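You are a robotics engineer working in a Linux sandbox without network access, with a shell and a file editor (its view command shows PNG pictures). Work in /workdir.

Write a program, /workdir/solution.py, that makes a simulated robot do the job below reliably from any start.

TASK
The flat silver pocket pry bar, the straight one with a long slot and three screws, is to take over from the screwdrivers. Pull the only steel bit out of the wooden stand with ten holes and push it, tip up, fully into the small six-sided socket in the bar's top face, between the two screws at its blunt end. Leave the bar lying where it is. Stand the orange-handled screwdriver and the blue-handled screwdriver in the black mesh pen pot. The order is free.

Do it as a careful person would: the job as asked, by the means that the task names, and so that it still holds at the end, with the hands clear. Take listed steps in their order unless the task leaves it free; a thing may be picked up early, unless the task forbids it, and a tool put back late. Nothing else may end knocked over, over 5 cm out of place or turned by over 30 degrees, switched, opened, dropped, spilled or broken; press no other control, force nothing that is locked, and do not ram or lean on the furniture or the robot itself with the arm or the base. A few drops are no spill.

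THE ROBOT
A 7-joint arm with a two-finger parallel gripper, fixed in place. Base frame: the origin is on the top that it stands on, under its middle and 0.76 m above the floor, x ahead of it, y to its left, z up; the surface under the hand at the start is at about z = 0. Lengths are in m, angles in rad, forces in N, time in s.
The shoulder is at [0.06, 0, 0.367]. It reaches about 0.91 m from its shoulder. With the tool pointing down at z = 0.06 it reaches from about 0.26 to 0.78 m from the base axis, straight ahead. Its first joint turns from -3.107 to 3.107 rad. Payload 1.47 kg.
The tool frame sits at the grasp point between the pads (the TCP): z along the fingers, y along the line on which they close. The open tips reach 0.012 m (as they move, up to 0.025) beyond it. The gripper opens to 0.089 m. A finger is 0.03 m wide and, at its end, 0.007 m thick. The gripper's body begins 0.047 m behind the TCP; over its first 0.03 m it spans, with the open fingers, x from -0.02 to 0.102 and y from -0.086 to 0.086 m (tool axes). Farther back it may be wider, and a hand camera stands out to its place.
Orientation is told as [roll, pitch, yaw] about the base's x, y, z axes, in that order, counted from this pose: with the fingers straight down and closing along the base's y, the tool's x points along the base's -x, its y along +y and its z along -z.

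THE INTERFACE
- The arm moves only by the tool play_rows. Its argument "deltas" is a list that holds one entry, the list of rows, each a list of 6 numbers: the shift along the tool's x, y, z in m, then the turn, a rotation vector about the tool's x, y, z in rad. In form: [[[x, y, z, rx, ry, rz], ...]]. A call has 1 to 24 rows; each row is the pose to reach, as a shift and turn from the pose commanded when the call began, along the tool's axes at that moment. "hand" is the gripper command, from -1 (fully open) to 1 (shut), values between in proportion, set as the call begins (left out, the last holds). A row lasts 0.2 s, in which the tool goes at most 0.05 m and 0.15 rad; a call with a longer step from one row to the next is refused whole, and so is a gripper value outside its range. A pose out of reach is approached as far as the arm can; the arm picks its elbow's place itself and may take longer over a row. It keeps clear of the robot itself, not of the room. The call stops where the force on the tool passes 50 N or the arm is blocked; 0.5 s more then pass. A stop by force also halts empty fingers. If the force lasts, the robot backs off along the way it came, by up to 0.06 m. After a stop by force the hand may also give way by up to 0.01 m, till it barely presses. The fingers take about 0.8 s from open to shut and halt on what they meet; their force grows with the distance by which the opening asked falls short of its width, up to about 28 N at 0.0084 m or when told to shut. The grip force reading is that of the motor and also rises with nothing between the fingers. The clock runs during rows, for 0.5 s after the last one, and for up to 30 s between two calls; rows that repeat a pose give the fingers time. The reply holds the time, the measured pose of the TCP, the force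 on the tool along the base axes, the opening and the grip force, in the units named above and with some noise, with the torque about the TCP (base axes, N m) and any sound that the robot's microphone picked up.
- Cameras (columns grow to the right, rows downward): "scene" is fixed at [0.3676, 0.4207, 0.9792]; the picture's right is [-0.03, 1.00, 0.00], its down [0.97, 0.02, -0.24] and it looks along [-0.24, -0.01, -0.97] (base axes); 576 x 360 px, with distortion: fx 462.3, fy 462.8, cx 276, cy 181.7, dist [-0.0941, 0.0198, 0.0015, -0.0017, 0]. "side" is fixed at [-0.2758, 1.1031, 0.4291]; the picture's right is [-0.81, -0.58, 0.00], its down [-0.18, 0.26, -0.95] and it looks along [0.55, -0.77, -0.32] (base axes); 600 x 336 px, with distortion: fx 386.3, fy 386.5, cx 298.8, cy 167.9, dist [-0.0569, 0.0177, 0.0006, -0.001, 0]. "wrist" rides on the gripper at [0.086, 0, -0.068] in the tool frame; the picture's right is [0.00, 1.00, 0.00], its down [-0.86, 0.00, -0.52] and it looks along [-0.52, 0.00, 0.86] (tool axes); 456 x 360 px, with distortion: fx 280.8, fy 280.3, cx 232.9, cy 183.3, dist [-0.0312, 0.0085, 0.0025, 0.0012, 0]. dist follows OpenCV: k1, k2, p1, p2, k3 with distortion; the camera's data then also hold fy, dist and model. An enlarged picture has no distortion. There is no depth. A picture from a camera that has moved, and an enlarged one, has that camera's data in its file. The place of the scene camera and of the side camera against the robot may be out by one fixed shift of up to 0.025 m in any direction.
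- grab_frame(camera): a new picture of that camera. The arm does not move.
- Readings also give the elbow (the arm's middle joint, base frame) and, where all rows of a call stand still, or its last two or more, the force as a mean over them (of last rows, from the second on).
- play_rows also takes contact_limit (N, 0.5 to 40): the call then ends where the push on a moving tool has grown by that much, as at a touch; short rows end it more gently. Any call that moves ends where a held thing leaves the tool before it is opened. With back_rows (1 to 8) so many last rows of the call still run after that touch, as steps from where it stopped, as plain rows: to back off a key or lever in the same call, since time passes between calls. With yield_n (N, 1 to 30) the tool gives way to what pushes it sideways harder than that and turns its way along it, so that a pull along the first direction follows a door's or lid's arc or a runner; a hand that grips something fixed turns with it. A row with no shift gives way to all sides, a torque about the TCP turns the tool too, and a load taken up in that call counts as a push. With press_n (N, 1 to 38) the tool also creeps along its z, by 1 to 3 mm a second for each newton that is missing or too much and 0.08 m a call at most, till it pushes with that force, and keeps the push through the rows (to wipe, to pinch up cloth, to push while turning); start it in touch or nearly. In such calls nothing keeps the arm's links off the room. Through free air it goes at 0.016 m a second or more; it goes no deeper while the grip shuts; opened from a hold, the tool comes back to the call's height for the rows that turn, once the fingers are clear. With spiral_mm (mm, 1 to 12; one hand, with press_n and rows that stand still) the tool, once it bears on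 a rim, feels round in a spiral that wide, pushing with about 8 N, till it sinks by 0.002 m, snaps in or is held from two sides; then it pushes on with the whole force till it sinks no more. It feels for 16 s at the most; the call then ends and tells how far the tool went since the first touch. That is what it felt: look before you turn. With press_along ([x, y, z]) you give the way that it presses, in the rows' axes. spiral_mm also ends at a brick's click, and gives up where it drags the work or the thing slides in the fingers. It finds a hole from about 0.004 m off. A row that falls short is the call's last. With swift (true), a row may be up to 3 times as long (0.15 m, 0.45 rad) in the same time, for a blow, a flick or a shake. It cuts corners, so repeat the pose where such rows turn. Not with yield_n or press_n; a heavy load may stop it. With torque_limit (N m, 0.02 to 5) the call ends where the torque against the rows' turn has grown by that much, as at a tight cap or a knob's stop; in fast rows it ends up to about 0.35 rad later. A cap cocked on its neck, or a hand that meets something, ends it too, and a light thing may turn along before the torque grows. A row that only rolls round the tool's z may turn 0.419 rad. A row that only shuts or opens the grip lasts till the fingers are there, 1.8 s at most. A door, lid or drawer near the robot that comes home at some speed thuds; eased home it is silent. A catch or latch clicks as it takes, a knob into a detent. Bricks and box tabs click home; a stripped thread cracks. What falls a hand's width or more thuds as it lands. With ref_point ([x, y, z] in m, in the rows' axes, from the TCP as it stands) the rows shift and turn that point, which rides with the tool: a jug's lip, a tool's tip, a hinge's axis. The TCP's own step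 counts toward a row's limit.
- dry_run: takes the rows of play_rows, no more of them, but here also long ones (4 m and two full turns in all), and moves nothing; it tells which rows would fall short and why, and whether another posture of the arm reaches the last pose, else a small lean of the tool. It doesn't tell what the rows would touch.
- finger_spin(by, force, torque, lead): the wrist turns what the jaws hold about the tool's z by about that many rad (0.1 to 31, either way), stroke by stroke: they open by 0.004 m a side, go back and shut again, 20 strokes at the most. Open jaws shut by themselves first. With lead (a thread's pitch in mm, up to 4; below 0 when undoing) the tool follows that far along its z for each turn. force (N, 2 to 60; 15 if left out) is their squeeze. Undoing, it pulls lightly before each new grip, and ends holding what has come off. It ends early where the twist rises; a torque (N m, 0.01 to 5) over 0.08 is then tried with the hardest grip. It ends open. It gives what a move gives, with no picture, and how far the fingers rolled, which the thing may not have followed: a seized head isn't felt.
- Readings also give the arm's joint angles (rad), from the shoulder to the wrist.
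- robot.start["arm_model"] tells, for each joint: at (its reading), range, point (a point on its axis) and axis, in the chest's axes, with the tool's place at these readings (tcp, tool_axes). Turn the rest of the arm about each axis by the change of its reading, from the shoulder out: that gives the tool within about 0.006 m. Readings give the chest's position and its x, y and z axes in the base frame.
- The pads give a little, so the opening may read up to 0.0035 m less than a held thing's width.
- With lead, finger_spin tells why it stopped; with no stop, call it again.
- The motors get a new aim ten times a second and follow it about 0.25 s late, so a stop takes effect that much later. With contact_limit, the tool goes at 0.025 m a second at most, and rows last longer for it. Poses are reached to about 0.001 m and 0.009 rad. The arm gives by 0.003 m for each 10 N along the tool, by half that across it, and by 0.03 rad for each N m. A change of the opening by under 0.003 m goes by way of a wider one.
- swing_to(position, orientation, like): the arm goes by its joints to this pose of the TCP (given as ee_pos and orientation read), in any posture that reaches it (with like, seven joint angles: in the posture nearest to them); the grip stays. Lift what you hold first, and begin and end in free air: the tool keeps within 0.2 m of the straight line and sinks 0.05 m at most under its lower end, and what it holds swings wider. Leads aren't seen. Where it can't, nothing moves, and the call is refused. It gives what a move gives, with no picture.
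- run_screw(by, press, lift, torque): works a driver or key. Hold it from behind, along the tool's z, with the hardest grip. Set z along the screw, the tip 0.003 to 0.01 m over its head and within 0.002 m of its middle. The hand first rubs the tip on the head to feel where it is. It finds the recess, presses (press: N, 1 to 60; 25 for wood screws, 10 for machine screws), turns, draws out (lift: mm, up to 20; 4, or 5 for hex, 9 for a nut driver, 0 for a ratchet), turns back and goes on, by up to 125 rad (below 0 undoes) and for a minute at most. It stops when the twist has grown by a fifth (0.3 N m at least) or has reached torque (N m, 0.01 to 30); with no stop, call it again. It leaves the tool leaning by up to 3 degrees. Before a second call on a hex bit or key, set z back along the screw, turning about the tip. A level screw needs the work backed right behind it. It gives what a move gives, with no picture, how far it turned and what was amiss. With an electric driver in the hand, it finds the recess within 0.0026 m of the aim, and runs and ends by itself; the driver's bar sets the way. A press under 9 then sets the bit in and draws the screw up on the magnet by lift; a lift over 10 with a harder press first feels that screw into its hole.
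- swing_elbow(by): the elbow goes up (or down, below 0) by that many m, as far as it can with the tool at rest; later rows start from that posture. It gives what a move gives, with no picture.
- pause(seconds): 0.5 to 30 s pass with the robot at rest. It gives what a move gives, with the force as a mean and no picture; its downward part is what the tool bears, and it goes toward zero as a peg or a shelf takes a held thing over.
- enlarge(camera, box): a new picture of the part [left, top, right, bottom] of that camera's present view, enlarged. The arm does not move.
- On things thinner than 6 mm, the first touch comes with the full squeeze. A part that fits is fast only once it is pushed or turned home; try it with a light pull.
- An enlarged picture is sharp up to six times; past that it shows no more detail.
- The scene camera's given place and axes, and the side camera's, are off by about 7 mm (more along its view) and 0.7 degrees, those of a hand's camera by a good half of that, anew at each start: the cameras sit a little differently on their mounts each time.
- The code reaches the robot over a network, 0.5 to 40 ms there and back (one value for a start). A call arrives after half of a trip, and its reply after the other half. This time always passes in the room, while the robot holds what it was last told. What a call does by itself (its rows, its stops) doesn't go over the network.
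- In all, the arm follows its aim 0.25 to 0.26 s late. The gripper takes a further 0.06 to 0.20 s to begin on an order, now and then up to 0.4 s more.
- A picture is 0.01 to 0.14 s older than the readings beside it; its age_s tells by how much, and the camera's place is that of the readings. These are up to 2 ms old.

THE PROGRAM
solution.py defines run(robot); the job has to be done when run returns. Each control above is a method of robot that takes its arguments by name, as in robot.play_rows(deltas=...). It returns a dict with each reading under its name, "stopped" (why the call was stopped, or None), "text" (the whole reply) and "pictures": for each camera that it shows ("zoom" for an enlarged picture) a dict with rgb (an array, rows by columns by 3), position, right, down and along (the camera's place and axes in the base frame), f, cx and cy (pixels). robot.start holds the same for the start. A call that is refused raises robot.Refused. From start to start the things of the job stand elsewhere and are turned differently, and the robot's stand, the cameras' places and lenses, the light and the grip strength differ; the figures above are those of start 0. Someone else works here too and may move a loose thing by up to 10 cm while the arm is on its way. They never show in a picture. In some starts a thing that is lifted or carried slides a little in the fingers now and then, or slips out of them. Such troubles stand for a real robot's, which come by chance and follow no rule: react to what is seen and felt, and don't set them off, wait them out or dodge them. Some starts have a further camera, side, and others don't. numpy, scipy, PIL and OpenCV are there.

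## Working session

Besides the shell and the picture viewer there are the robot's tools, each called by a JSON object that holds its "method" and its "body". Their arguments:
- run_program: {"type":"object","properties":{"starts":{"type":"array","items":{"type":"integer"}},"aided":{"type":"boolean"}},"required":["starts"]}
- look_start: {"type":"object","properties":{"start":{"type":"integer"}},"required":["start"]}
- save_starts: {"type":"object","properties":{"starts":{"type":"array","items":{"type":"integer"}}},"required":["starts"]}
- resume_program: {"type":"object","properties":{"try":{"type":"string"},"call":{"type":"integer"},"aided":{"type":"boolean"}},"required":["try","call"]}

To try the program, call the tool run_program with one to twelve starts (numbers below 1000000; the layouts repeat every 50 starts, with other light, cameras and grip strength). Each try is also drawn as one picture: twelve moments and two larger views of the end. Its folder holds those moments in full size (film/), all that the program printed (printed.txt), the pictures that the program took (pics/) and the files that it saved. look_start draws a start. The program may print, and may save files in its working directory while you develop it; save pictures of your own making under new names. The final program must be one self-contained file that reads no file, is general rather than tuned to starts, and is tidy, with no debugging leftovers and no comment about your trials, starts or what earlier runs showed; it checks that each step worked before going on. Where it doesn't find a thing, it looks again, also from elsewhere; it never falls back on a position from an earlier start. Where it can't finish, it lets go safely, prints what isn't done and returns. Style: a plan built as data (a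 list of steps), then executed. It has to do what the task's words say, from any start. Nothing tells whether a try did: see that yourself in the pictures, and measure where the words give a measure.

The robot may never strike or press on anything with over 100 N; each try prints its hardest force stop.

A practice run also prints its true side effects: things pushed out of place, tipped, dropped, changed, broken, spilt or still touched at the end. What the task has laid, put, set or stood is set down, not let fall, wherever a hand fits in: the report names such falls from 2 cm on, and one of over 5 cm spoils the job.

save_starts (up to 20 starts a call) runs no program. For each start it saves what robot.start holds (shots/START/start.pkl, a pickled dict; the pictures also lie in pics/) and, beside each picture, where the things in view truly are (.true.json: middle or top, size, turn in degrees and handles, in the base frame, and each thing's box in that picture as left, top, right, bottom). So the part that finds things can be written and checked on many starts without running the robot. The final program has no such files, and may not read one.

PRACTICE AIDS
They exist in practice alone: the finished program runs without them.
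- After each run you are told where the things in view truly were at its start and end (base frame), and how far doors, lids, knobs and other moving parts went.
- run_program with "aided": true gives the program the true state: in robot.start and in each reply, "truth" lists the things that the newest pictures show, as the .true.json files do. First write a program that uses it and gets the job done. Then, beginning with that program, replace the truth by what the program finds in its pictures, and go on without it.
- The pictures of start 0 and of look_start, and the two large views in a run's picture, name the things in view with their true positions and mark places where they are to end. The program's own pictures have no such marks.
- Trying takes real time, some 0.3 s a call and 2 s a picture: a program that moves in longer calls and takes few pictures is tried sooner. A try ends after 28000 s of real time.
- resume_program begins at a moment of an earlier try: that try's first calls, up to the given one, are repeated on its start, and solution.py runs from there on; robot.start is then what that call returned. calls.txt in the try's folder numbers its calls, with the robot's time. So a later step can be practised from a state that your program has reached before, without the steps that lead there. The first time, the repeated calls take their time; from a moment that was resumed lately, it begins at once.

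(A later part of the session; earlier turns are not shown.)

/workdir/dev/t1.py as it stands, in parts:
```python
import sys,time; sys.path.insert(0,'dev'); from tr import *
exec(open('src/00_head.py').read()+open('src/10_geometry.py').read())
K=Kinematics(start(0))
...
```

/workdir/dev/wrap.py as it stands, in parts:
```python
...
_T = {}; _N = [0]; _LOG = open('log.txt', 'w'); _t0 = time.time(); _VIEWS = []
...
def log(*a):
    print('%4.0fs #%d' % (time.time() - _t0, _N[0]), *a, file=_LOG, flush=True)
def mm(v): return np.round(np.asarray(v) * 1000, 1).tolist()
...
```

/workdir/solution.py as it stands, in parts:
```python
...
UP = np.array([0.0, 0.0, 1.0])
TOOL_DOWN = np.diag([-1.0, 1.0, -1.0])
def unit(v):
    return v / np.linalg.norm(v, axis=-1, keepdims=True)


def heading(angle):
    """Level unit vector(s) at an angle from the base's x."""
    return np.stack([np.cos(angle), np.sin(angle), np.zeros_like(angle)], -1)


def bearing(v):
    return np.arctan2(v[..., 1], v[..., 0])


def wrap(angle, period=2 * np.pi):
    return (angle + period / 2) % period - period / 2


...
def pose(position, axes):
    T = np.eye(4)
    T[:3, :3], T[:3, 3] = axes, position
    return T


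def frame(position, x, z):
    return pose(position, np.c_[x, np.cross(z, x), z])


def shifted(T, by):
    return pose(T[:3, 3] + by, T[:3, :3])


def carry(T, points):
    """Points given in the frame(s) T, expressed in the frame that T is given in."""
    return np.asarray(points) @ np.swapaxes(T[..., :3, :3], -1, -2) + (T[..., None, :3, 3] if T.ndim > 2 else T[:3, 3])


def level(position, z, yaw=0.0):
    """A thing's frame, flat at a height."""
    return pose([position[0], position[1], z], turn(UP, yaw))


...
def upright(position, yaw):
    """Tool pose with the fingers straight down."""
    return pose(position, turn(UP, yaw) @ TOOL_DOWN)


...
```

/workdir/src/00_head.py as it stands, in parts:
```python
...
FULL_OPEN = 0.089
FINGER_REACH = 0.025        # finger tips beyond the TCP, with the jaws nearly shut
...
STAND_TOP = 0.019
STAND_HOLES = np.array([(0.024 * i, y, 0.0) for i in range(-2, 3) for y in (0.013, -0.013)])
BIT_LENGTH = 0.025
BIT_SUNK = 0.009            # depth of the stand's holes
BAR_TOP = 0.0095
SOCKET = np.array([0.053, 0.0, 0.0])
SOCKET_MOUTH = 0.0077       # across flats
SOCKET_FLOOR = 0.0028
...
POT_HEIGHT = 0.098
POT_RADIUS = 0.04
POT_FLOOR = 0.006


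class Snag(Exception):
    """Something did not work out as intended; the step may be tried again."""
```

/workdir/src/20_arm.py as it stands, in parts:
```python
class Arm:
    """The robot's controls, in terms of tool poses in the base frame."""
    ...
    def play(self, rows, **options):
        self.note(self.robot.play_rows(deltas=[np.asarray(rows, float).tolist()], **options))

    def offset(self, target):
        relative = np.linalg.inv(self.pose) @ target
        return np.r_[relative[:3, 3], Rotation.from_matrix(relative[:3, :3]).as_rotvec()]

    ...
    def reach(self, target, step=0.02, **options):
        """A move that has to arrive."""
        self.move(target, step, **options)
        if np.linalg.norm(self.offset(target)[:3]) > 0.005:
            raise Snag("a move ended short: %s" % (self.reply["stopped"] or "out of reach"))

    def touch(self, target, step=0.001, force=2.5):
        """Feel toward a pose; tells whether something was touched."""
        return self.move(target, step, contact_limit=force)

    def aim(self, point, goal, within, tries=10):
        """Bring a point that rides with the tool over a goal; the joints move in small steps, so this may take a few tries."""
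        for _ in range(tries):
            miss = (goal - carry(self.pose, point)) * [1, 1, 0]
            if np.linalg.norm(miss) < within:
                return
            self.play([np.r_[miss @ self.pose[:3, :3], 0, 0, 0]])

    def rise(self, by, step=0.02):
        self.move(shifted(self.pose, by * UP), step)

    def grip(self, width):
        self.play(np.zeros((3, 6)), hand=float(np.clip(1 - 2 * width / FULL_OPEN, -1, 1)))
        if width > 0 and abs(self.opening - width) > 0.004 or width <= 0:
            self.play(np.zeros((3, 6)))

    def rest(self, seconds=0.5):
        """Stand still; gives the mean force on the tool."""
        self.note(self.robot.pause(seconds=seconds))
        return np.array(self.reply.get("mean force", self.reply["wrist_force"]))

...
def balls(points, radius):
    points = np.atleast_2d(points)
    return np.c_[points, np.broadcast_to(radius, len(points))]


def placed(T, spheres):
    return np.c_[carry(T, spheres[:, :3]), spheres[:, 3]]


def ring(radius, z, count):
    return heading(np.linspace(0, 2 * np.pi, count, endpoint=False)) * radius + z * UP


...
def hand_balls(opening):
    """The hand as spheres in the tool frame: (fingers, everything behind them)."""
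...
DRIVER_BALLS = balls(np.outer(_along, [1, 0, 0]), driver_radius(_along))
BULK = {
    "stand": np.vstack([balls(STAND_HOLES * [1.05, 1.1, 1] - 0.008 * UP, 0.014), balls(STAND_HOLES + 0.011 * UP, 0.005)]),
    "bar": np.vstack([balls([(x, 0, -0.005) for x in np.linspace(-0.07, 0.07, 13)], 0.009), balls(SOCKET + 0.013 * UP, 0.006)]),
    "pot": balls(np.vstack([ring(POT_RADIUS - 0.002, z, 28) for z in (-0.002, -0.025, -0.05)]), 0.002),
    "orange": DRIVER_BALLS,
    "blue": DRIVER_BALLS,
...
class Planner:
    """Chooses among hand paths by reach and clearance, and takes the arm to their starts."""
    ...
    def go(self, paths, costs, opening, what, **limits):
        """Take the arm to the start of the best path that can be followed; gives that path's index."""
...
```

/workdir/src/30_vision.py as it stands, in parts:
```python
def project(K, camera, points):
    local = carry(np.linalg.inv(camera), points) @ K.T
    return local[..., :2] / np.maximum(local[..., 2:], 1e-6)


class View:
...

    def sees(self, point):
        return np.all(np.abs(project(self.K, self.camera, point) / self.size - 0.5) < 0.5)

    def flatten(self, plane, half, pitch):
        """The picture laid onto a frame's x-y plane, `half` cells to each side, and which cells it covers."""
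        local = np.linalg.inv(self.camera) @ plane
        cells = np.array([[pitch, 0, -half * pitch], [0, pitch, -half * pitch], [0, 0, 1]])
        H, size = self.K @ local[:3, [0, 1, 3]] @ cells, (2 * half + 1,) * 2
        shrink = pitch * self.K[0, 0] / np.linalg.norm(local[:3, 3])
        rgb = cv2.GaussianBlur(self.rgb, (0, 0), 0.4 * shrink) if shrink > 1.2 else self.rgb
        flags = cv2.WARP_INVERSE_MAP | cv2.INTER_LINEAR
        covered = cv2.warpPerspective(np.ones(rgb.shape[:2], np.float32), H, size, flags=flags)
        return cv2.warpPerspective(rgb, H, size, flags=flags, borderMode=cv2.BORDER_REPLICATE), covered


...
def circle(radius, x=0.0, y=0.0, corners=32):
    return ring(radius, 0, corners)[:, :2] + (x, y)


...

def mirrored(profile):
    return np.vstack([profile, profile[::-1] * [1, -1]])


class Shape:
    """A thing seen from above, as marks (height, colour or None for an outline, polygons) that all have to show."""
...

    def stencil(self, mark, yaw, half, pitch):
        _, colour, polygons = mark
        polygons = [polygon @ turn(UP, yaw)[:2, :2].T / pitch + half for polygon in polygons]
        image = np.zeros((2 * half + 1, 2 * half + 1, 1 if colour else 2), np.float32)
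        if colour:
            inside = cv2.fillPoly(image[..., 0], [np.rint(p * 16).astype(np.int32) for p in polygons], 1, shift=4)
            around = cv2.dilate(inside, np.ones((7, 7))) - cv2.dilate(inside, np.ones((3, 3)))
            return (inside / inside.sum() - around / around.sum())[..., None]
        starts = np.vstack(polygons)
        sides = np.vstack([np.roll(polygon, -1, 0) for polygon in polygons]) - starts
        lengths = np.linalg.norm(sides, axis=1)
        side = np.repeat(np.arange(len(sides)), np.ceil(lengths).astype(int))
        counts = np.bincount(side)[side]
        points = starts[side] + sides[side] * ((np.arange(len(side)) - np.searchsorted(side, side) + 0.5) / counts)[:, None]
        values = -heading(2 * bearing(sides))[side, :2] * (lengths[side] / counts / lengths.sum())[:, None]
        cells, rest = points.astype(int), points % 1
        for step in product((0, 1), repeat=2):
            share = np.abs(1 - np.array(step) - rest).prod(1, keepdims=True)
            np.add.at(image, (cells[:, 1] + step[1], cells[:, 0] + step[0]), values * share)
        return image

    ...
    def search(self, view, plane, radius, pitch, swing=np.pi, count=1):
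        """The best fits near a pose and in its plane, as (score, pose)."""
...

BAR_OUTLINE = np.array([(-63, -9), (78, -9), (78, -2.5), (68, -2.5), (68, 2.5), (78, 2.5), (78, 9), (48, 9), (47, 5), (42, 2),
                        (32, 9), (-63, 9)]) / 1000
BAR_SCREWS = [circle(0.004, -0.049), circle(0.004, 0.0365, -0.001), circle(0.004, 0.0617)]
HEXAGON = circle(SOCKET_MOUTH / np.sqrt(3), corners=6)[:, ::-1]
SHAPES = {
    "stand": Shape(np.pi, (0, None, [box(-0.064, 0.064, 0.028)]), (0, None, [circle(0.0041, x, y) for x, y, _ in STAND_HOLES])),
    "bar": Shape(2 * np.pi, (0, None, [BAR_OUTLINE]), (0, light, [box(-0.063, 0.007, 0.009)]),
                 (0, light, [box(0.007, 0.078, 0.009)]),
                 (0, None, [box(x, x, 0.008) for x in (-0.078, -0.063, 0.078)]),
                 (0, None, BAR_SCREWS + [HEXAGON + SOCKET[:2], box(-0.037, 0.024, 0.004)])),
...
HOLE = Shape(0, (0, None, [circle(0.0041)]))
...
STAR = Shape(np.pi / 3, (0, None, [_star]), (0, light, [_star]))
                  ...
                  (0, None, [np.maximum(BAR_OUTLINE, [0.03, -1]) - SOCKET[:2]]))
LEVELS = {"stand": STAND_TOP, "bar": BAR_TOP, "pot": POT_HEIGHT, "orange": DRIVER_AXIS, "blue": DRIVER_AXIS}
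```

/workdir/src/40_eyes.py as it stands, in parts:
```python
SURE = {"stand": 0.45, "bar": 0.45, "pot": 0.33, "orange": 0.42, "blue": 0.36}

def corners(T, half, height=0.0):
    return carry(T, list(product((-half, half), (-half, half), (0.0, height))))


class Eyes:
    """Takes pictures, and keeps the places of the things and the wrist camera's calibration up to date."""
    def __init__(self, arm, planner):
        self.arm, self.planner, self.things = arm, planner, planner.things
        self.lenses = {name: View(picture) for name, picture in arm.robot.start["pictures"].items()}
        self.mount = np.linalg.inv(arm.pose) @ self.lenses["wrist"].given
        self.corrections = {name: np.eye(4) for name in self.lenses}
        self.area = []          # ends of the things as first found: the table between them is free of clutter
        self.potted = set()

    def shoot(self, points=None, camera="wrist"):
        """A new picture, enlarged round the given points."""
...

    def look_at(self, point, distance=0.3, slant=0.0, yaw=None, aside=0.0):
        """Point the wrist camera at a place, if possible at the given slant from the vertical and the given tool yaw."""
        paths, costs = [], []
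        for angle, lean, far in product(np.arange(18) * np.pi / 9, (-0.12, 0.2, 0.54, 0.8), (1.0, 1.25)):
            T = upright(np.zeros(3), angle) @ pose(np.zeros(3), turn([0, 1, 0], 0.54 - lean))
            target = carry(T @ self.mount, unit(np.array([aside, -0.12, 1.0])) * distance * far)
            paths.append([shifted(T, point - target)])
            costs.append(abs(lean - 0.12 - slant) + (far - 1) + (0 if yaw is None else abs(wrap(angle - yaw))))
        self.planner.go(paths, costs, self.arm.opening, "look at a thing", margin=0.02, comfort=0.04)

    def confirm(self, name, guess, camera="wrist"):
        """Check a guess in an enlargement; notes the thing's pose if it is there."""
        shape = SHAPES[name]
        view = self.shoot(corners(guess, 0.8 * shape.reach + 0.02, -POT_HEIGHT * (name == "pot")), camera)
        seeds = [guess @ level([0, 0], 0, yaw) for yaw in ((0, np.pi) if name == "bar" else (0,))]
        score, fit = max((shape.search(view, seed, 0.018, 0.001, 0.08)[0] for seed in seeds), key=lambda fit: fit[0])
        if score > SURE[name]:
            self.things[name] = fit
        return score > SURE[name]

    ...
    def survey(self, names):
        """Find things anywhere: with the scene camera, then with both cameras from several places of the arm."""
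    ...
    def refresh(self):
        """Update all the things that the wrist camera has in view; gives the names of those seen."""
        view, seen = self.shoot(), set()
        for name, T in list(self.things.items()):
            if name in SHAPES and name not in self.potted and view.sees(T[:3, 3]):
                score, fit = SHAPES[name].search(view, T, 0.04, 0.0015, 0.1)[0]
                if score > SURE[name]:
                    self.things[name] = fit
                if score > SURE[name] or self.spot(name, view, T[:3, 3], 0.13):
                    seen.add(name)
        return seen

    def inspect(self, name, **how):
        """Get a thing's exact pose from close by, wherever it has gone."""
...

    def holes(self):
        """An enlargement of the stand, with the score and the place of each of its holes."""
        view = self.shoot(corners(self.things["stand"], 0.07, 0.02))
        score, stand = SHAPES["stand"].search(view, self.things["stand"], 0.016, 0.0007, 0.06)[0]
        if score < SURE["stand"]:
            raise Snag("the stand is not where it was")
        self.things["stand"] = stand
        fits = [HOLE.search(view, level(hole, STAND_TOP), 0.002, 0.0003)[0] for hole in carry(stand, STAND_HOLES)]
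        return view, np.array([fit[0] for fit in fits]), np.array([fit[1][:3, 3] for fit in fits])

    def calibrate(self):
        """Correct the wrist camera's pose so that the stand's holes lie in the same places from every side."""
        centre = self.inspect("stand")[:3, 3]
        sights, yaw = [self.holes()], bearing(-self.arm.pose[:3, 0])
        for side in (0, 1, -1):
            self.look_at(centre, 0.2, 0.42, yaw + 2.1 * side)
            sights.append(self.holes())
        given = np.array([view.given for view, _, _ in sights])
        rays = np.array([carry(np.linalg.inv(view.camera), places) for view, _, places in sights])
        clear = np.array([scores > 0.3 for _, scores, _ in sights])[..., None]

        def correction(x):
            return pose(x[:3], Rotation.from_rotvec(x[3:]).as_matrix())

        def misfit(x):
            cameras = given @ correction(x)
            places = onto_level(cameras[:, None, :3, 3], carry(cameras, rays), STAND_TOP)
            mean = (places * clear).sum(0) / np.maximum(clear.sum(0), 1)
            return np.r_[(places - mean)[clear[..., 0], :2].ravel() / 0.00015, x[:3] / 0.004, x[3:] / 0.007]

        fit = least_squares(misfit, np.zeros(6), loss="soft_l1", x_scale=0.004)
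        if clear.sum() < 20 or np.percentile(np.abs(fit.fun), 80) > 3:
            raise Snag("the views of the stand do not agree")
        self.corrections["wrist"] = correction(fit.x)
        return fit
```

View /workdir/dev/v.png

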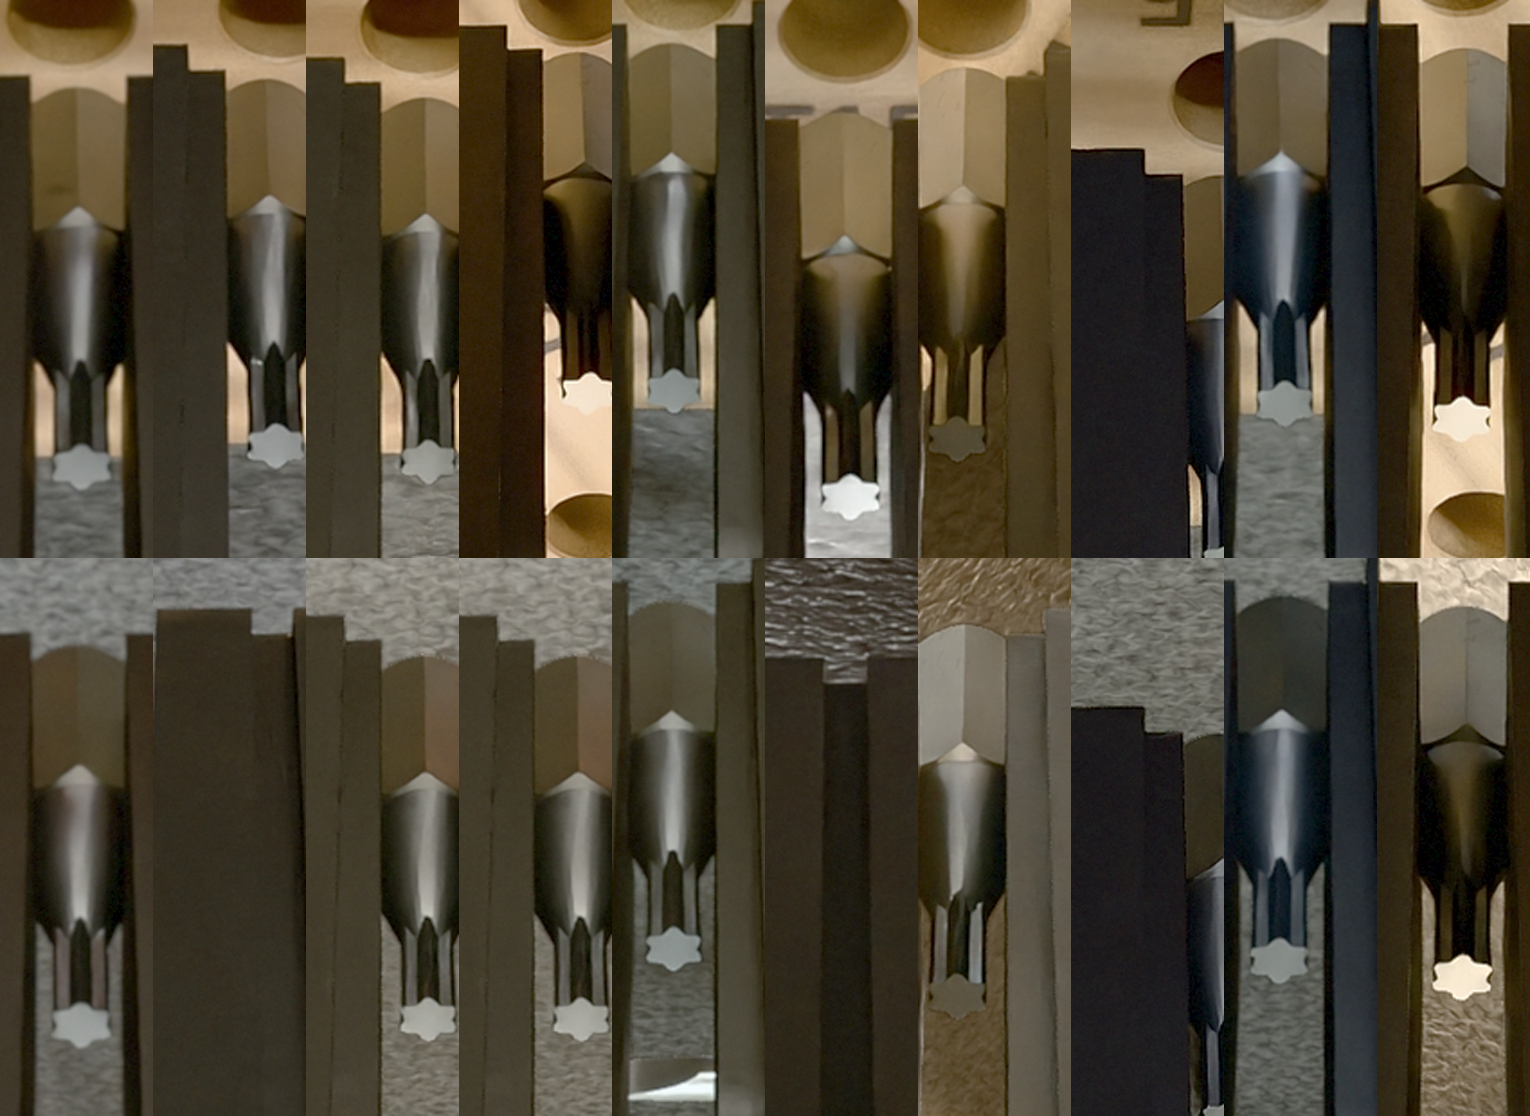

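```bash
cd /workdir; python3 - <<'E'
s=open('src/00_head.py').read()
s=s.replace("SOCKET_MOUTH = 0.0077 ","SOCKET_MOUTH = 0.0075 ")
open('src/00_head.py','w').write(s)

s=open('src/30_vision.py').read()
a=s.index('    def sees('); b=s.index('    def flatten')
s=s[:a]+s[b:]
s=s.replace('''    def stencil(self''','''    def extent(self, T, margin=0.0):
        """Points that span the shape, with a margin, at a pose."""
        points = np.vstack([np.c_[p, np.full(len(p), z)] for z, _, polygons in self.marks for p in polygons])
        return (carry(T, points) + ring(margin, 0, 4)[:, None]).reshape(-1, 3)

    def stencil(self''')
s=s.replace('''def mirrored(''','''def stroke(points):
    """An open line, as a polygon that goes there and back."""
    return np.vstack([points, points[-2:0:-1]])


def mirrored(''')
a=s.index('BAR_OUTLINE =');b=s.index('HEXAGON =')
s=s[:a]+'''BAR_OUTLINE = np.array([(-63, 9), (-63, -9), (30, -9), (78, -9), (78, -2.5), (67.3, -2.5), (67.3, 2.5), (78, 2.5), (78, 9),
                        (47.3, 9), (48.8, 5.8), (47, 3.3), (43, 1.6), (32, 9)]) / 1000
BAR_SCREWS = [circle(0.0041, -0.049), circle(0.0041, 0.0365, -0.001), circle(0.0041, 0.0616)]
'''+s[b:]
a=s.index('_star =');b=s.index('LEVELS =')
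s=s[:a]+'''STAR = Shape(np.pi / 3, (0, None, [circle(1, corners=24) * np.tile([0.00172, 0.00145, 0.00125, 0.00145], 6)[:, None]]))
FOOT = Shape(0, (0, None, [stroke(0.0034 * heading(np.linspace(-0.9, 0.9, 9))[:, :2])]))
MOUTH = Shape(np.pi / 3, (0, None, [HEXAGON]))
BLUNT_END = Shape(2 * np.pi, (0, None, [screw - SOCKET[:2] for screw in BAR_SCREWS[1:]]),
                  (0, None, [stroke(BAR_OUTLINE[2:]) - SOCKET[:2]]))
'''+s[b:]
open('src/30_vision.py','w').write(s)

s=open('src/20_arm.py').read()
s=s.replace("self.play([np.r_[miss @ self.pose[:3, :3], 0, 0, 0]])","self.play([np.r_[miss @ self.pose[:3, :3], 0, 0, 0]] * 2)")
open('src/20_arm.py','w').write(s)

s=open('src/40_eyes.py').read()
s=s.replace('''def corners(T, half, height=0.0):
    return carry(T, list(product((-half, half), (-half, half), (0.0, height))))


''','')
s=s.replace('''        self.area = []          # ends of the things as first found: the table between them is free of clutter
        self.potted = set()
''','''        self.lifted = set()     # things that no longer lie on the table
''').replace("self.potted","self.lifted")
s=s.replace('''    def look_at(''','''    def in_sight(self, points):
        """The share of the points that the wrist camera sees past the hand and its load."""
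        lens, camera = self.lenses["wrist"], self.mount @ self.corrections["wrist"]
        points = carry(np.linalg.inv(self.arm.pose), points)
        inside = np.all(np.abs(project(lens.K, camera, points) / lens.size - 0.5) < 0.5, 1)
        hand = np.vstack([*hand_balls(self.arm.opening), self.planner.load])
        towards = hand[:, :3] - camera[:3, 3]
        along = unit(points - camera[:3, 3]) @ towards.T
        hidden = (along > 0.04) & ((towards ** 2).sum(1) - along ** 2 < (hand[:, 3] + 0.003) ** 2)
        return np.mean(inside & ~hidden.any(1))

    def look_at(''')
s=s.replace('''margin=0.02, comfort=0.04)
''','''margin=0.02, comfort=0.04)
        self.arm.rest()
''')
s=s.replace("corners(guess, 0.8 * shape.reach + 0.02, -POT_HEIGHT * (name == \"pot\"))","shape.extent(guess, 0.022)")
s=s.replace("and view.sees(T[:3, 3]):","and self.in_sight(SHAPES[name].extent(T)) > 0.85:")
a=s.index('    def holes(');b=s.index('        given = np.array(')
s=s[:a]+'''    def holes(self):
        """An enlargement of the stand, with the score and the place of each of its holes."""
        view = self.shoot(SHAPES["stand"].extent(self.things["stand"], 0.012))
        score, stand = SHAPES["stand"].search(view, self.things["stand"], 0.016, 0.0012, 0.06)[0]
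        if score < 0.8 * SURE["stand"]:
            raise Snag("the stand is not where it was")
        self.things["stand"] = stand
        fits = [HOLE.search(view, level(hole, STAND_TOP), 0.003, 0.0003)[0] for hole in carry(stand, STAND_HOLES)]
        return view, np.array([fit[0] for fit in fits]), np.array([fit[1][:3, 3] for fit in fits])

    def calibrate(self):
        """Correct the wrist camera's pose so that the stand's holes lie in the same places from every side."""
        rough = dict(self.things)
        centre = self.inspect("stand")[:3, 3]
        shift = centre - rough["stand"][:3, 3]
        if np.linalg.norm(shift) < 0.04:
            self.things.update({name: shifted(T, shift) for name, T in rough.items() if self.things[name] is T})
        sights, yaw = [self.holes()], bearing(-self.arm.pose[:3, 0])
        for side, distance, aside in ((-1, 0.22, -0.35), (0, 0.165, 0.0), (1, 0.22, 0.35)):
            self.look_at(centre, distance, 0.42, yaw + 2.1 * side, aside)
            sights.append(self.holes())
'''+s[b:]
s=s.replace("scores > 0.3 for","scores > 0.75 * np.median(scores) for")
s=s.replace('''        self.corrections["wrist"] = correction(fit.x)
        return fit
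''','''        self.corrections["wrist"] = correction(fit.x)
        self.holes()
''')
s+='''
    def star(self, tip, radius=0.003):
        """Look closely for an upright bit's star-shaped tip; gives its score and pose."""
        self.arm.rest()
        view = self.shoot(tip + ring(0.015, 0, 4))
        return STAR.search(view, level(tip, tip[2]), radius, 0.00012)[0]
'''
open('src/40_eyes.py','w').write(s)
E
cat > src/50_job.py <<'E'


class Job:
    """The steps of the job. Each can be called again after a Snag and goes on from the present state."""

    def __init__(self, robot):
        self.arm, self.things = Arm(robot), {}
        self.planner = Planner(self.arm, self.things)
        self.eyes = Eyes(self.arm, self.planner)
        self.area = None        # hull of the things as first found: the table there is free of clutter
        self.held = None
        self.bit = None         # pose of the foot of the bit, while it is known to stand upright

    # ---- finding

    def find_things(self):
        self.eyes.survey([name for name in SHAPES if name not in self.things])

    def calibrate(self):
        self.eyes.calibrate()
        ends = np.vstack([SHAPES[name].extent(self.things[name], 0.015) for name in SHAPES])
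        self.area = cv2.convexHull(ends[:, :2].astype(np.float32))

    def bit_in_stand(self):
        """The pose of the bit's foot if it stands in one of the stand's holes."""
        self.eyes.look_at(self.things["stand"][:3, 3], 0.17, 0.42)
        view, clear, holes = self.eyes.holes()
        tips = holes + (BIT_LENGTH - BIT_SUNK) * UP
        stars = [STAR.search(view, level(tip, tip[2]), 0.001, 0.0002)[0] for tip in tips]
        log('bit evidence', np.round(clear, 2).tolist(), [round(star[0], 2) for star in stars])
        score, star = stars[np.argmax([star[0] for star in stars] - clear)]
        return shifted(star, -BIT_LENGTH * UP) if score > 0.25 else None

    # ---- holding

    def hold(self, name, place, widths):
        """Shut the fingers on a thing at a pose, and check the width between them."""
        self.arm.grip(0)
        if not widths[0] < self.arm.opening < widths[1]:
            raise Snag("the fingers did not get the %s" % name)
        inside = np.linalg.inv(self.arm.pose) @ place
        inside[1, 3] = 0
        self.held = Held(name, inside, widths[0])
        self.planner.load = placed(inside, BULK[name])
        self.things.pop(name, None)

    def check_hold(self):
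        if self.arm.opening < self.held.width:
            raise Snag("the %s slipped out of the fingers" % self.held.name)

    def release(self, width):
        self.arm.grip(width)
        self.held, self.planner.load = None, np.zeros((0, 4))

    def descend(self, target):
        """Go down through what should be free air."""
        if self.arm.touch(target, 0.01, 4.0) and np.linalg.norm(self.arm.offset(target)[:3]) > 0.002:
            raise Snag("the way down is not free")

    def recover(self):
        """After a snag: note a lost load, free the fingers and get clear of the table."""
        self.arm.rest()
        if self.held and self.arm.opening < self.held.width:
            self.held, self.planner.load = None, np.zeros((0, 4))
        if not self.held and self.arm.pose[2, 3] < 0.2:
            self.arm.grip(min(self.arm.opening + 0.014, FULL_OPEN))
        self.arm.rise(max(0.0, (0.09 if self.held else 0.16) - self.arm.pose[2, 3]), 0.01)

    # ---- the bit

    def seat_bit(self):
        if not self.held:
            if self.bit is None:
                self.bit = self.bit_in_stand()
            if self.bit is None:
                raise Snag("the bit is not to be seen")
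            self.arm.grip(0.018)
            self.eyes.inspect("bar", distance=0.25)
            self.take_bit()
        self.insert_bit()
        self.press_bit()

    def over_bit(self, foot, yaw, height):
        return upright(foot + (BIT_OUT + FINGER_REACH + height) * UP, yaw)

    def take_bit(self):
        """Grip the upright bit across its flats, and lift it."""
        for _ in range(3):
            bit, self.bit = self.bit, None
            yaws = bearing(bit[:3, 0]) + np.arange(6) * np.pi / 3
            paths = [[self.over_bit(bit[:3, 3], yaw, h) for h in (0.06, 0.03, 0)] for yaw in yaws]
            index = self.planner.go(paths, np.zeros(6), 0.018, "the bit", without=("stand", "bar"))
            self.descend(paths[index][1])
            score, star = self.eyes.star(bit[:3, 3] + BIT_LENGTH * UP)
            if score < 0.3:
                raise Snag("the bit is not where it was")
            self.bit = shifted(star, -BIT_LENGTH * UP)
            twist = wrap(bearing(star[:3, 0]) - yaws[index], np.pi / 3)
            if abs(twist) < 0.15:
                break
            self.arm.rise(0.03)
        foot, yaw, self.bit = self.bit[:3, 3], yaws[index] + twist, None
        self.descend(self.over_bit(foot, yaw, 0.003))
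        self.arm.aim(FINGER_REACH * UP, foot, 0.0005)
        self.arm.touch(shifted(self.arm.pose, (self.over_bit(foot, yaw, -0.003)[2, 3] - self.arm.pose[2, 3]) * UP))
        self.arm.rise(0.0006)
        self.grip_bit(foot)

    def grip_bit(self, foot):
        self.hold("upright bit", pose(foot, self.arm.pose[:3, :3] @ TOOL_DOWN), (0.004, 0.008))
        self.arm.rest()
        tip = self.held_bit(self.eyes.shoot(carry(self.arm.pose @ self.held.pose, ring(0.015, BIT_LENGTH, 4))))[1]
        self.held = self.held._replace(pose=shifted(self.held.pose, (tip[:3, 3] - self.held.pose[:3, 3]) * [1, 1, 0]))
        self.arm.rise(0.012, 0.003)
        self.arm.rise(0.05 - carry(self.arm.pose, self.held.pose[:3, 3])[2], 0.01)
        self.check_hold()

    def held_bit(self, view):
        """The score and pose of the held bit's tip, and the place of its foot, in the tool frame."""
        tool = view.given @ np.linalg.inv(self.eyes.mount)
        score, tip = STAR.search(view, tool @ self.held.pose @ level([0, 0], BIT_LENGTH), 0.0025, 0.0001)[0]
        below = tool @ pose(carry(np.linalg.inv(tool), tip[:3, 3]) + BIT_LENGTH * UP, np.diag([1.0, -1, -1]))
        clear, foot = FOOT.search(view, below, 0.0012, 0.0001)[0]
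        tip, foot = np.linalg.inv(tool) @ tip, carry(np.linalg.inv(tool), (foot if clear > 0.3 else below)[:3, 3])
        log('held bit %.2f %.2f' % (score, clear), mm(tip[:3, 3]), mm(foot), 'phase %.1f' % np.degrees(wrap(bearing(tip[:3, 0]), np.pi / 3)), 'true', mm(carry(np.linalg.inv(tool), _T['size fifteen star bit']['centre'])))
        return score, tip, foot

    def socket(self, view):
        """The exact pose of the socket's mouth; also updates the bar's."""
        score, end = BLUNT_END.search(view, self.things["bar"] @ pose(SOCKET, np.eye(3)), 0.005, 0.0002, 0.04)[0]
        if score < 0.25:
            return None
        score, mouth = MOUTH.search(view, end, 0.0006, 0.00012, 0.0)[0]
        socket = pose((mouth if score > 0.3 else end)[:3, 3], end[:3, :3])
        self.things["bar"] = socket @ pose(-SOCKET, np.eye(3))
        return socket

    def insert_bit(self):
        for _ in range(3):
            bar = self.things["bar"]
            mouth, yaws = carry(bar, SOCKET), bearing(bar[:3, 1]) + np.arange(6) * np.pi / 3
            paths = [[self.over_bit(mouth, yaw, h) for h in (0.042, 0.024, SOCKET_FLOOR - BAR_TOP)] for yaw in yaws]
            index = self.planner.go(paths, np.zeros(6), self.arm.opening, "the socket", without=("bar",))
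            self.check_hold()
            self.descend(paths[index][1])
            self.arm.rest()
            self.check_hold()
            view = self.eyes.shoot(np.vstack([mouth + ring(0.02, 0, 8), carry(self.arm.pose @ self.held.pose, ring(0.007, BIT_LENGTH, 4))]))
            socket = self.socket(view)
            if socket is not None:
                break
            self.arm.rise(0.03)
            self.eyes.inspect("bar", distance=0.22)
        else:
            raise Snag("the socket is not to be seen clearly")
        score, tip, foot = self.held_bit(view)
        if score < 0.25 or np.linalg.norm((tip[:3, 3] - self.held.pose[:3, 3])[:2]) > 0.0007:
            log('SLID')
        yaw = yaws[index] + wrap(bearing(socket[:3, 1]) - yaws[index], np.pi / 3)
        self.arm.reach(upright(self.arm.pose[:3, 3] - 0.012 * UP, yaw), 0.005)
        if not self.feel_in(foot, socket[:3, 3], 0.007):
            raise Snag("the bit did not go into the socket")
        self.arm.play(np.zeros((8, 6)), press_n=12)
        log('pushed', mm(carry(self.arm.pose, foot)))
        self.release(0.018)
        self.arm.rise(0.03, 0.005)
        self.bit = level(socket[:3, 3], SOCKET_FLOOR, yaw)

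    def feel_in(self, foot, mouth, depth):
        """Feel the held bit's foot, a point in the tool frame, into a hole; tells whether it went in."""
        for nudge in [np.zeros(3)] * 2 + list(ring(0.0007, 0, 4)) + list(ring(0.0013, 0, 6)):
            goal = mouth + nudge
            self.arm.reach(shifted(self.arm.pose, goal + 0.0015 * UP - carry(self.arm.pose, foot)), 0.004)
            self.arm.aim(foot, goal, 0.0003)
            self.arm.touch(shifted(self.arm.pose, (mouth[2] - depth - carry(self.arm.pose, foot)[2]) * UP), 0.0006, 3.0)
            self.check_hold()
            log('peck', mm(nudge), mm(carry(self.arm.pose, foot) - mouth))
            if mouth[2] - carry(self.arm.pose, foot)[2] > 0.0025:
                return True
        return False

    def press_bit(self):
        """Press the bit home with a finger's end, and check how high its tip then stands."""
        tip = self.bit[:3, 3] + BIT_LENGTH * UP
        score, star = self.eyes.star(tip)
        log('seated star', mm((star[:3, 3] - tip) @ self.arm.pose[:3, :3]))
        self.arm.grip(0)
        finger = np.array([0, 0.004, FINGER_REACH])
        self.arm.reach(shifted(self.arm.pose, tip + 0.006 * UP - carry(self.arm.pose, finger)), 0.005)
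        self.arm.aim(finger, tip, 0.0006)
        self.arm.touch(shifted(self.arm.pose, -0.009 * UP))
        log('touched tip', mm(carry(self.arm.pose, finger)))
        self.arm.play(np.zeros((8, 6)), press_n=20)
        log('pressed tip', mm(carry(self.arm.pose, finger)))
        self.arm.rise(0.03, 0.005)
        score, star = self.eyes.star(tip)
        log('seated star', mm((star[:3, 3] - tip) @ self.arm.pose[:3, :3]), _T['size fifteen star bit'])
        self.arm.rise(0.06)
E
python3 - <<'E'
s=open('/workdir/src/00_head.py').read()
s=s.replace('''BAR_TOP =''','''BIT_OUT = 0.0096            # how far the held bit's foot stands out beyond the finger tips
BAR_TOP =''',1)
s=s.replace('''class Snag''','''Held = namedtuple("Held", "name pose width")     # pose in the tool frame; least opening while it is still there


class Snag''').replace('''POT_FLOOR = 0.006


Held''','''POT_FLOOR = 0.006

Held''')
open('/workdir/src/00_head.py','w').write(s)
s=open('/workdir/src/20_arm.py').read()
s=s.replace('''    "orange": DRIVER_BALLS,''','''    "upright bit": balls([(0, 0, 0.004), (0, 0, 0.012)], 0.004),
    "orange": DRIVER_BALLS,''')
open('/workdir/src/20_arm.py','w').write(s)
E
cat > dev/ex9.py <<'E'


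def run(robot):
    J = Job(robot)
    try:
        J.find_things(); J.calibrate(); C = J.eyes.corrections['wrist']; log('cal', mm(C[:3, 3]), mm(Rotation.from_matrix(C[:3, :3]).as_rotvec()))
        J.seat_bit(); print('seated', _T['size fifteen star bit']['foot_top_z'])
    except Snag as e:
        print('SNAG', e); J.recover()
        if J.bit is None and not J.held:
            J.eyes.look_at(J.arm.pose[:3, 3] * [1, 1, 0], 0.25); J.eyes.shoot()
E
cat src/[0-5]*.py dev/ex9.py dev/wrap.py > solution.py; python3 -m pyflakes solution.py
```

```text
python3.13: No module named pyflakes
```

{"method": "run_program", "body": {"starts": [0,2,4,6,7,9], "aided": true}}

```text
start 0: the program ran to its end; ended at 46 s after 31 calls; force stops 0; side effects: none; picture: runs/012_start0/film.png
truly, at the start (base frame, m): size fifteen star bit middle [0.081, 0.4, 0.023], turned 0.0 degrees; pry bar side socket top [0.217, 0.603, 0.003], turned -92.0 degrees; cross screwdriver middle [0.149, 0.638, 0.011], turned 81.0 degrees; pen pot middle [0.306, 0.411, 0.049], turned 83.0 degrees; flat screwdriver middle [0.318, 0.696, 0.011], turned 60.0 degrees; bit stand middle [0.094, 0.4, 0.01], turned -90.0 degrees; cross bit middle [0.214, 0.526, 0.006], turned -92.0 degrees; pry bar cover plate middle [0.216, 0.562, 0.008], turned -92.0 degrees; pocket pry bar middle [0.215, 0.55, 0.004], turned -92.0 degrees; flat bit middle [0.216, 0.561, 0.006], turned -92.0 degrees
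truly, at the end (base frame, m): size fifteen star bit middle [0.081, 0.4, 0.023], turned 0.0 degrees; pry bar side socket top [0.217, 0.603, 0.003], turned -92.0 degrees; cross screwdriver middle [0.149, 0.638, 0.011], turned 81.0 degrees; pen pot middle [0.306, 0.411, 0.049], turned 83.0 degrees; flat screwdriver middle [0.318, 0.696, 0.011], turned 60.0 degrees; bit stand middle [0.094, 0.4, 0.01], turned -90.0 degrees; tip-end screw middle [0.213, 0.501, 0.007], turned -92.0 degrees; cross bit middle [0.214, 0.526, 0.006], turned -92.0 degrees; pocket pry bar middle [0.215, 0.55, 0.004], turned -92.0 degrees; flat bit middle [0.216, 0.561, 0.006], turned -92.0 degrees; pry bar cover plate middle [0.216, 0.562, 0.008], turned -92.0 degrees; magnetic bit handle middle [0.244, 0.065, 0.011], turned 1.0 degrees
SNAG the bit is not to be seen
real 82s, 15 pictures

start 2: the program ran to its end; ended at 168 s after 148 calls; force stops 0; side effects: bit t15 is still touched; picture: runs/012_start2/film.png
truly, at the start (base frame, m): pry bar side socket top [0.193, 0.653, 0.003], turned -92.0 degrees; cross screwdriver middle [0.138, 0.713, 0.011], turned -90.0 degrees; pen pot middle [0.275, 0.525, 0.049], turned -37.0 degrees; flat screwdriver middle [0.286, 0.749, 0.011], turned 81.0 degrees; bit stand middle [0.07, 0.45, 0.01], turned -90.0 degrees
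truly, at the end (base frame, m): size fifteen star bit middle [0.193, 0.65, 0.066], turned -164.0 degrees; pry bar side socket top [0.192, 0.652, 0.003], turned -91.0 degrees; cross screwdriver middle [0.138, 0.713, 0.011], turned -90.0 degrees; pen pot middle [0.275, 0.525, 0.049], turned -37.0 degrees; flat screwdriver middle [0.286, 0.749, 0.011], turned 81.0 degrees; socket-end screw middle [0.192, 0.66, 0.007], turned -91.0 degrees; notch screw middle [0.192, 0.635, 0.007], turned -91.0 degrees; pry bar cover plate middle [0.191, 0.611, 0.008], turned -91.0 degrees; flat bit middle [0.191, 0.61, 0.006], turned -91.0 degrees; pocket pry bar middle [0.191, 0.599, 0.004], turned -91.0 degrees; cross bit middle [0.19, 0.575, 0.006], turned -91.0 degrees; tip-end screw middle [0.19, 0.55, 0.007], turned -91.0 degrees; bit stand middle [0.071, 0.45, 0.01], turned -90.0 degrees; bunch of keys middle [0.48, 0.64, 0.003], turned -60.0 degrees; wristwatch middle [0.46, 0.46, 0.005], turned -93.0 degrees; wallet middle [0.51, 0.77, 0.009], turned -83.0 degrees
SNAG the bit did not go into the socket
real 167s, 19 pictures

start 4: the program ran to its end; ended at 48 s after 39 calls; force stops 0; side effects: none; picture: runs/012_start4/film.png
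truly, at the start (base frame, m): size fifteen star bit middle [0.111, 0.4, 0.023], turned 0.0 degrees; pry bar side socket top [0.247, 0.603, 0.003], turned -92.0 degrees; cross screwdriver middle [0.194, 0.427, 0.011], turned -92.0 degrees; pen pot middle [0.383, 0.457, 0.049], turned 44.0 degrees; flat screwdriver middle [0.386, 0.681, 0.011], turned -89.0 degrees; bit stand middle [0.124, 0.4, 0.01], turned -90.0 degrees; cross bit middle [0.244, 0.526, 0.006], turned -92.0 degrees; pocket pry bar middle [0.245, 0.55, 0.004], turned -92.0 degrees; pry bar cover plate middle [0.245, 0.562, 0.008], turned -92.0 degrees; flat bit middle [0.245, 0.561, 0.006], turned -92.0 degrees
truly, at the end (base frame, m): size fifteen star bit middle [0.111, 0.4, 0.023], turned 0.0 degrees; pry bar side socket top [0.247, 0.603, 0.003], turned -92.0 degrees; cross screwdriver middle [0.194, 0.427, 0.011], turned -92.0 degrees; pen pot middle [0.383, 0.457, 0.049], turned 44.0 degrees; flat screwdriver middle [0.386, 0.681, 0.011], turned -89.0 degrees; bit stand middle [0.124, 0.4, 0.01], turned -90.0 degrees; tip-end screw middle [0.243, 0.501, 0.007], turned -92.0 degrees; cross bit middle [0.244, 0.526, 0.006], turned -92.0 degrees; pocket pry bar middle [0.245, 0.55, 0.004], turned -92.0 degrees; flat bit middle [0.245, 0.561, 0.006], turned -92.0 degrees; pry bar cover plate middle [0.245, 0.562, 0.008], turned -92.0 degrees
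SNAG the bit is not to be seen
real 85s, 21 pictures

start 6: the program ran to its end; ended at 179 s after 151 calls; force stops 0; side effects: none; picture: runs/012_start6/film.png
truly, at the start (base frame, m): size fifteen star bit middle [0.44, 0.219, 0.023], turned -45.0 degrees; pry bar side socket top [0.68, 0.266, 0.003], turned -137.0 degrees; cross screwdriver middle [0.583, 0.368, 0.011], turned 119.0 degrees; pen pot middle [0.366, 0.052, 0.049], turned 58.0 degrees; flat screwdriver middle [0.699, 0.139, 0.011], turned -3.0 degrees; threadlocker cap middle [0.534, -0.223, 0.067], turned -125.0 degrees; threadlocker stick middle [0.534, -0.223, 0.034], turned -125.0 degrees; magnetic bit handle middle [0.219, -0.127, 0.011], turned -44.0 degrees; tin lid middle [0.262, -0.332, 0.057], turned -135.0 degrees
truly, at the end (base frame, m): size fifteen star bit middle [0.683, 0.267, 0.015], turned -65.0 degrees; pry bar side socket top [0.683, 0.267, 0.003], turned -138.0 degrees; cross screwdriver middle [0.583, 0.368, 0.011], turned 119.0 degrees; pen pot middle [0.366, 0.052, 0.049], turned 58.0 degrees; flat screwdriver middle [0.699, 0.139, 0.011], turned -3.0 degrees; socket-end screw middle [0.689, 0.273, 0.007], turned -138.0 degrees; notch screw middle [0.671, 0.256, 0.007], turned -138.0 degrees; pry bar cover plate middle [0.652, 0.24, 0.008], turned -138.0 degrees; flat bit middle [0.651, 0.24, 0.006], turned -138.0 degrees; pocket pry bar middle [0.643, 0.232, 0.004], turned -138.0 degrees; cross bit middle [0.625, 0.216, 0.006], turned -138.0 degrees; tip-end screw middle [0.607, 0.2, 0.007], turned -138.0 degrees; bit stand middle [0.45, 0.208, 0.01], turned -135.0 degrees; bunch of keys middle [0.874, 0.054, 0.003], turned -105.0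 degrees; wristwatch middle [0.733, -0.059, 0.005], turned -138.0 degrees; wallet middle [0.987, 0.125, 0.009], turned -128.0 degrees
seated [0.003, 0.028]
real 175s, 22 pictures

start 7: the program ran to its end; ended at 167 s after 147 calls; force stops 0; side effects: bit t15 is still touched; picture: runs/012_start7/film.png
truly, at the start (base frame, m): size fifteen star bit middle [0.011, 0.4, 0.023], turned 0.0 degrees; pry bar side socket top [0.147, 0.603, 0.003], turned -92.0 degrees; cross screwdriver middle [0.048, 0.65, 0.011], turned 0.0 degrees; pen pot middle [0.242, 0.312, 0.049], turned -9.0 degrees; flat screwdriver middle [0.266, 0.687, 0.011], turned 109.0 degrees; tip-end screw middle [0.143, 0.501, 0.007], turned -92.0 degrees; cross bit middle [0.144, 0.526, 0.006], turned -92.0 degrees; pry bar cover plate middle [0.146, 0.562, 0.008], turned -92.0 degrees; pocket pry bar middle [0.145, 0.55, 0.004], turned -92.0 degrees; flat bit middle [0.146, 0.561, 0.006], turned -92.0 degrees; notch screw middle [0.147, 0.586, 0.007], turned -92.0 degrees; socket-end screw middle [0.147, 0.611, 0.007], turned -92.0 degrees; wristwatch middle [0.414, 0.41, 0.005], turned -93.0 degrees; bit stand middle [0.024, 0.4, 0.01], turned -90.0 degrees; bunch of keys middle [0.434, 0.59, 0.003], turned -60.0 degrees; torch middle [0.504, 0.42, 0.022], turned -86.0 degrees
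truly, at the end (base frame, m): size fifteen star bit middle [0.148, 0.601, 0.068], turned 44.0 degrees; pry bar side socket top [0.148, 0.6, 0.003], turned -92.0 degrees; cross screwdriver middle [0.048, 0.65, 0.011], turned 0.0 degrees; pen pot middle [0.242, 0.312, 0.049], turned -9.0 degrees; flat screwdriver middle [0.266, 0.687, 0.011], turned 109.0 degrees; socket-end screw middle [0.148, 0.608, 0.007], turned -92.0 degrees; notch screw middle [0.148, 0.583, 0.007], turned -92.0 degrees; pry bar cover plate middle [0.146, 0.559, 0.008], turned -92.0 degrees; flat bit middle [0.146, 0.558, 0.006], turned -92.0 degrees; pocket pry bar middle [0.146, 0.547, 0.004], turned -92.0 degrees; cross bit middle [0.145, 0.523, 0.006], turned -92.0 degrees; tip-end screw middle [0.144, 0.498, 0.007], turned -92.0 degrees; bit stand middle [0.023, 0.4, 0.01], turned -90.0 degrees; bunch of keys middle [0.434, 0.59, 0.003], turned -60.0 degrees; wristwatch middle [0.414, 0.41, 0.005], turned -93.0 degrees; wallet middle [0.464, 0.72, 0.009], turned -83.0 degrees
SNAG the bit did not go into the socket
real 173s, 21 pictures

start 9: the program ran to its end; ended at 169 s after 151 calls; force stops 0; side effects: bit t15 is still touched; picture: runs/012_start9/film.png
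truly, at the start (base frame, m): size fifteen star bit middle [0.234, 0.261, 0.023], turned -45.0 degrees; pry bar side socket top [0.473, 0.308, 0.003], turned -137.0 degrees; cross screwdriver middle [0.636, 0.386, 0.011], turned -149.0 degrees; pen pot middle [0.409, 0.108, 0.049], turned -120.0 degrees; flat screwdriver middle [0.495, 0.233, 0.011], turned 42.0 degrees; bit stand middle [0.243, 0.252, 0.01], turned -135.0 degrees; cross bit middle [0.417, 0.256, 0.006], turned -137.0 degrees; pry bar cover plate middle [0.444, 0.28, 0.008], turned -137.0 degrees; flat bit middle [0.443, 0.28, 0.006], turned -137.0 degrees; pocket pry bar middle [0.435, 0.272, 0.004], turned -137.0 degrees
truly, at the end (base frame, m): size fifteen star bit middle [0.473, 0.306, 0.067], turned 73.0 degrees; pry bar side socket top [0.474, 0.307, 0.003], turned -138.0 degrees; cross screwdriver middle [0.636, 0.386, 0.011], turned -149.0 degrees; pen pot middle [0.409, 0.108, 0.049], turned -120.0 degrees; flat screwdriver middle [0.495, 0.233, 0.011], turned 42.0 degrees; socket-end screw middle [0.48, 0.313, 0.007], turned -138.0 degrees; notch screw middle [0.463, 0.296, 0.007], turned -138.0 degrees; pry bar cover plate middle [0.444, 0.28, 0.008], turned -138.0 degrees; flat bit middle [0.443, 0.279, 0.006], turned -138.0 degrees; pocket pry bar middle [0.435, 0.272, 0.004], turned -138.0 degrees; cross bit middle [0.417, 0.256, 0.006], turned -138.0 degrees; tip-end screw middle [0.399, 0.239, 0.007], turned -138.0 degrees; bit stand middle [0.243, 0.252, 0.01], turned -135.0 degrees; bunch of keys middle [0.667, 0.096, 0.003], turned -105.0 degrees; wristwatch middle [0.526, -0.017, 0.005], turned -138.0 degrees; wallet middle [0.781, 0.167, 0.009], turned -128.0 degrees
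SNAG the bit did not go into the socket
real 170s, 20 pictures
```

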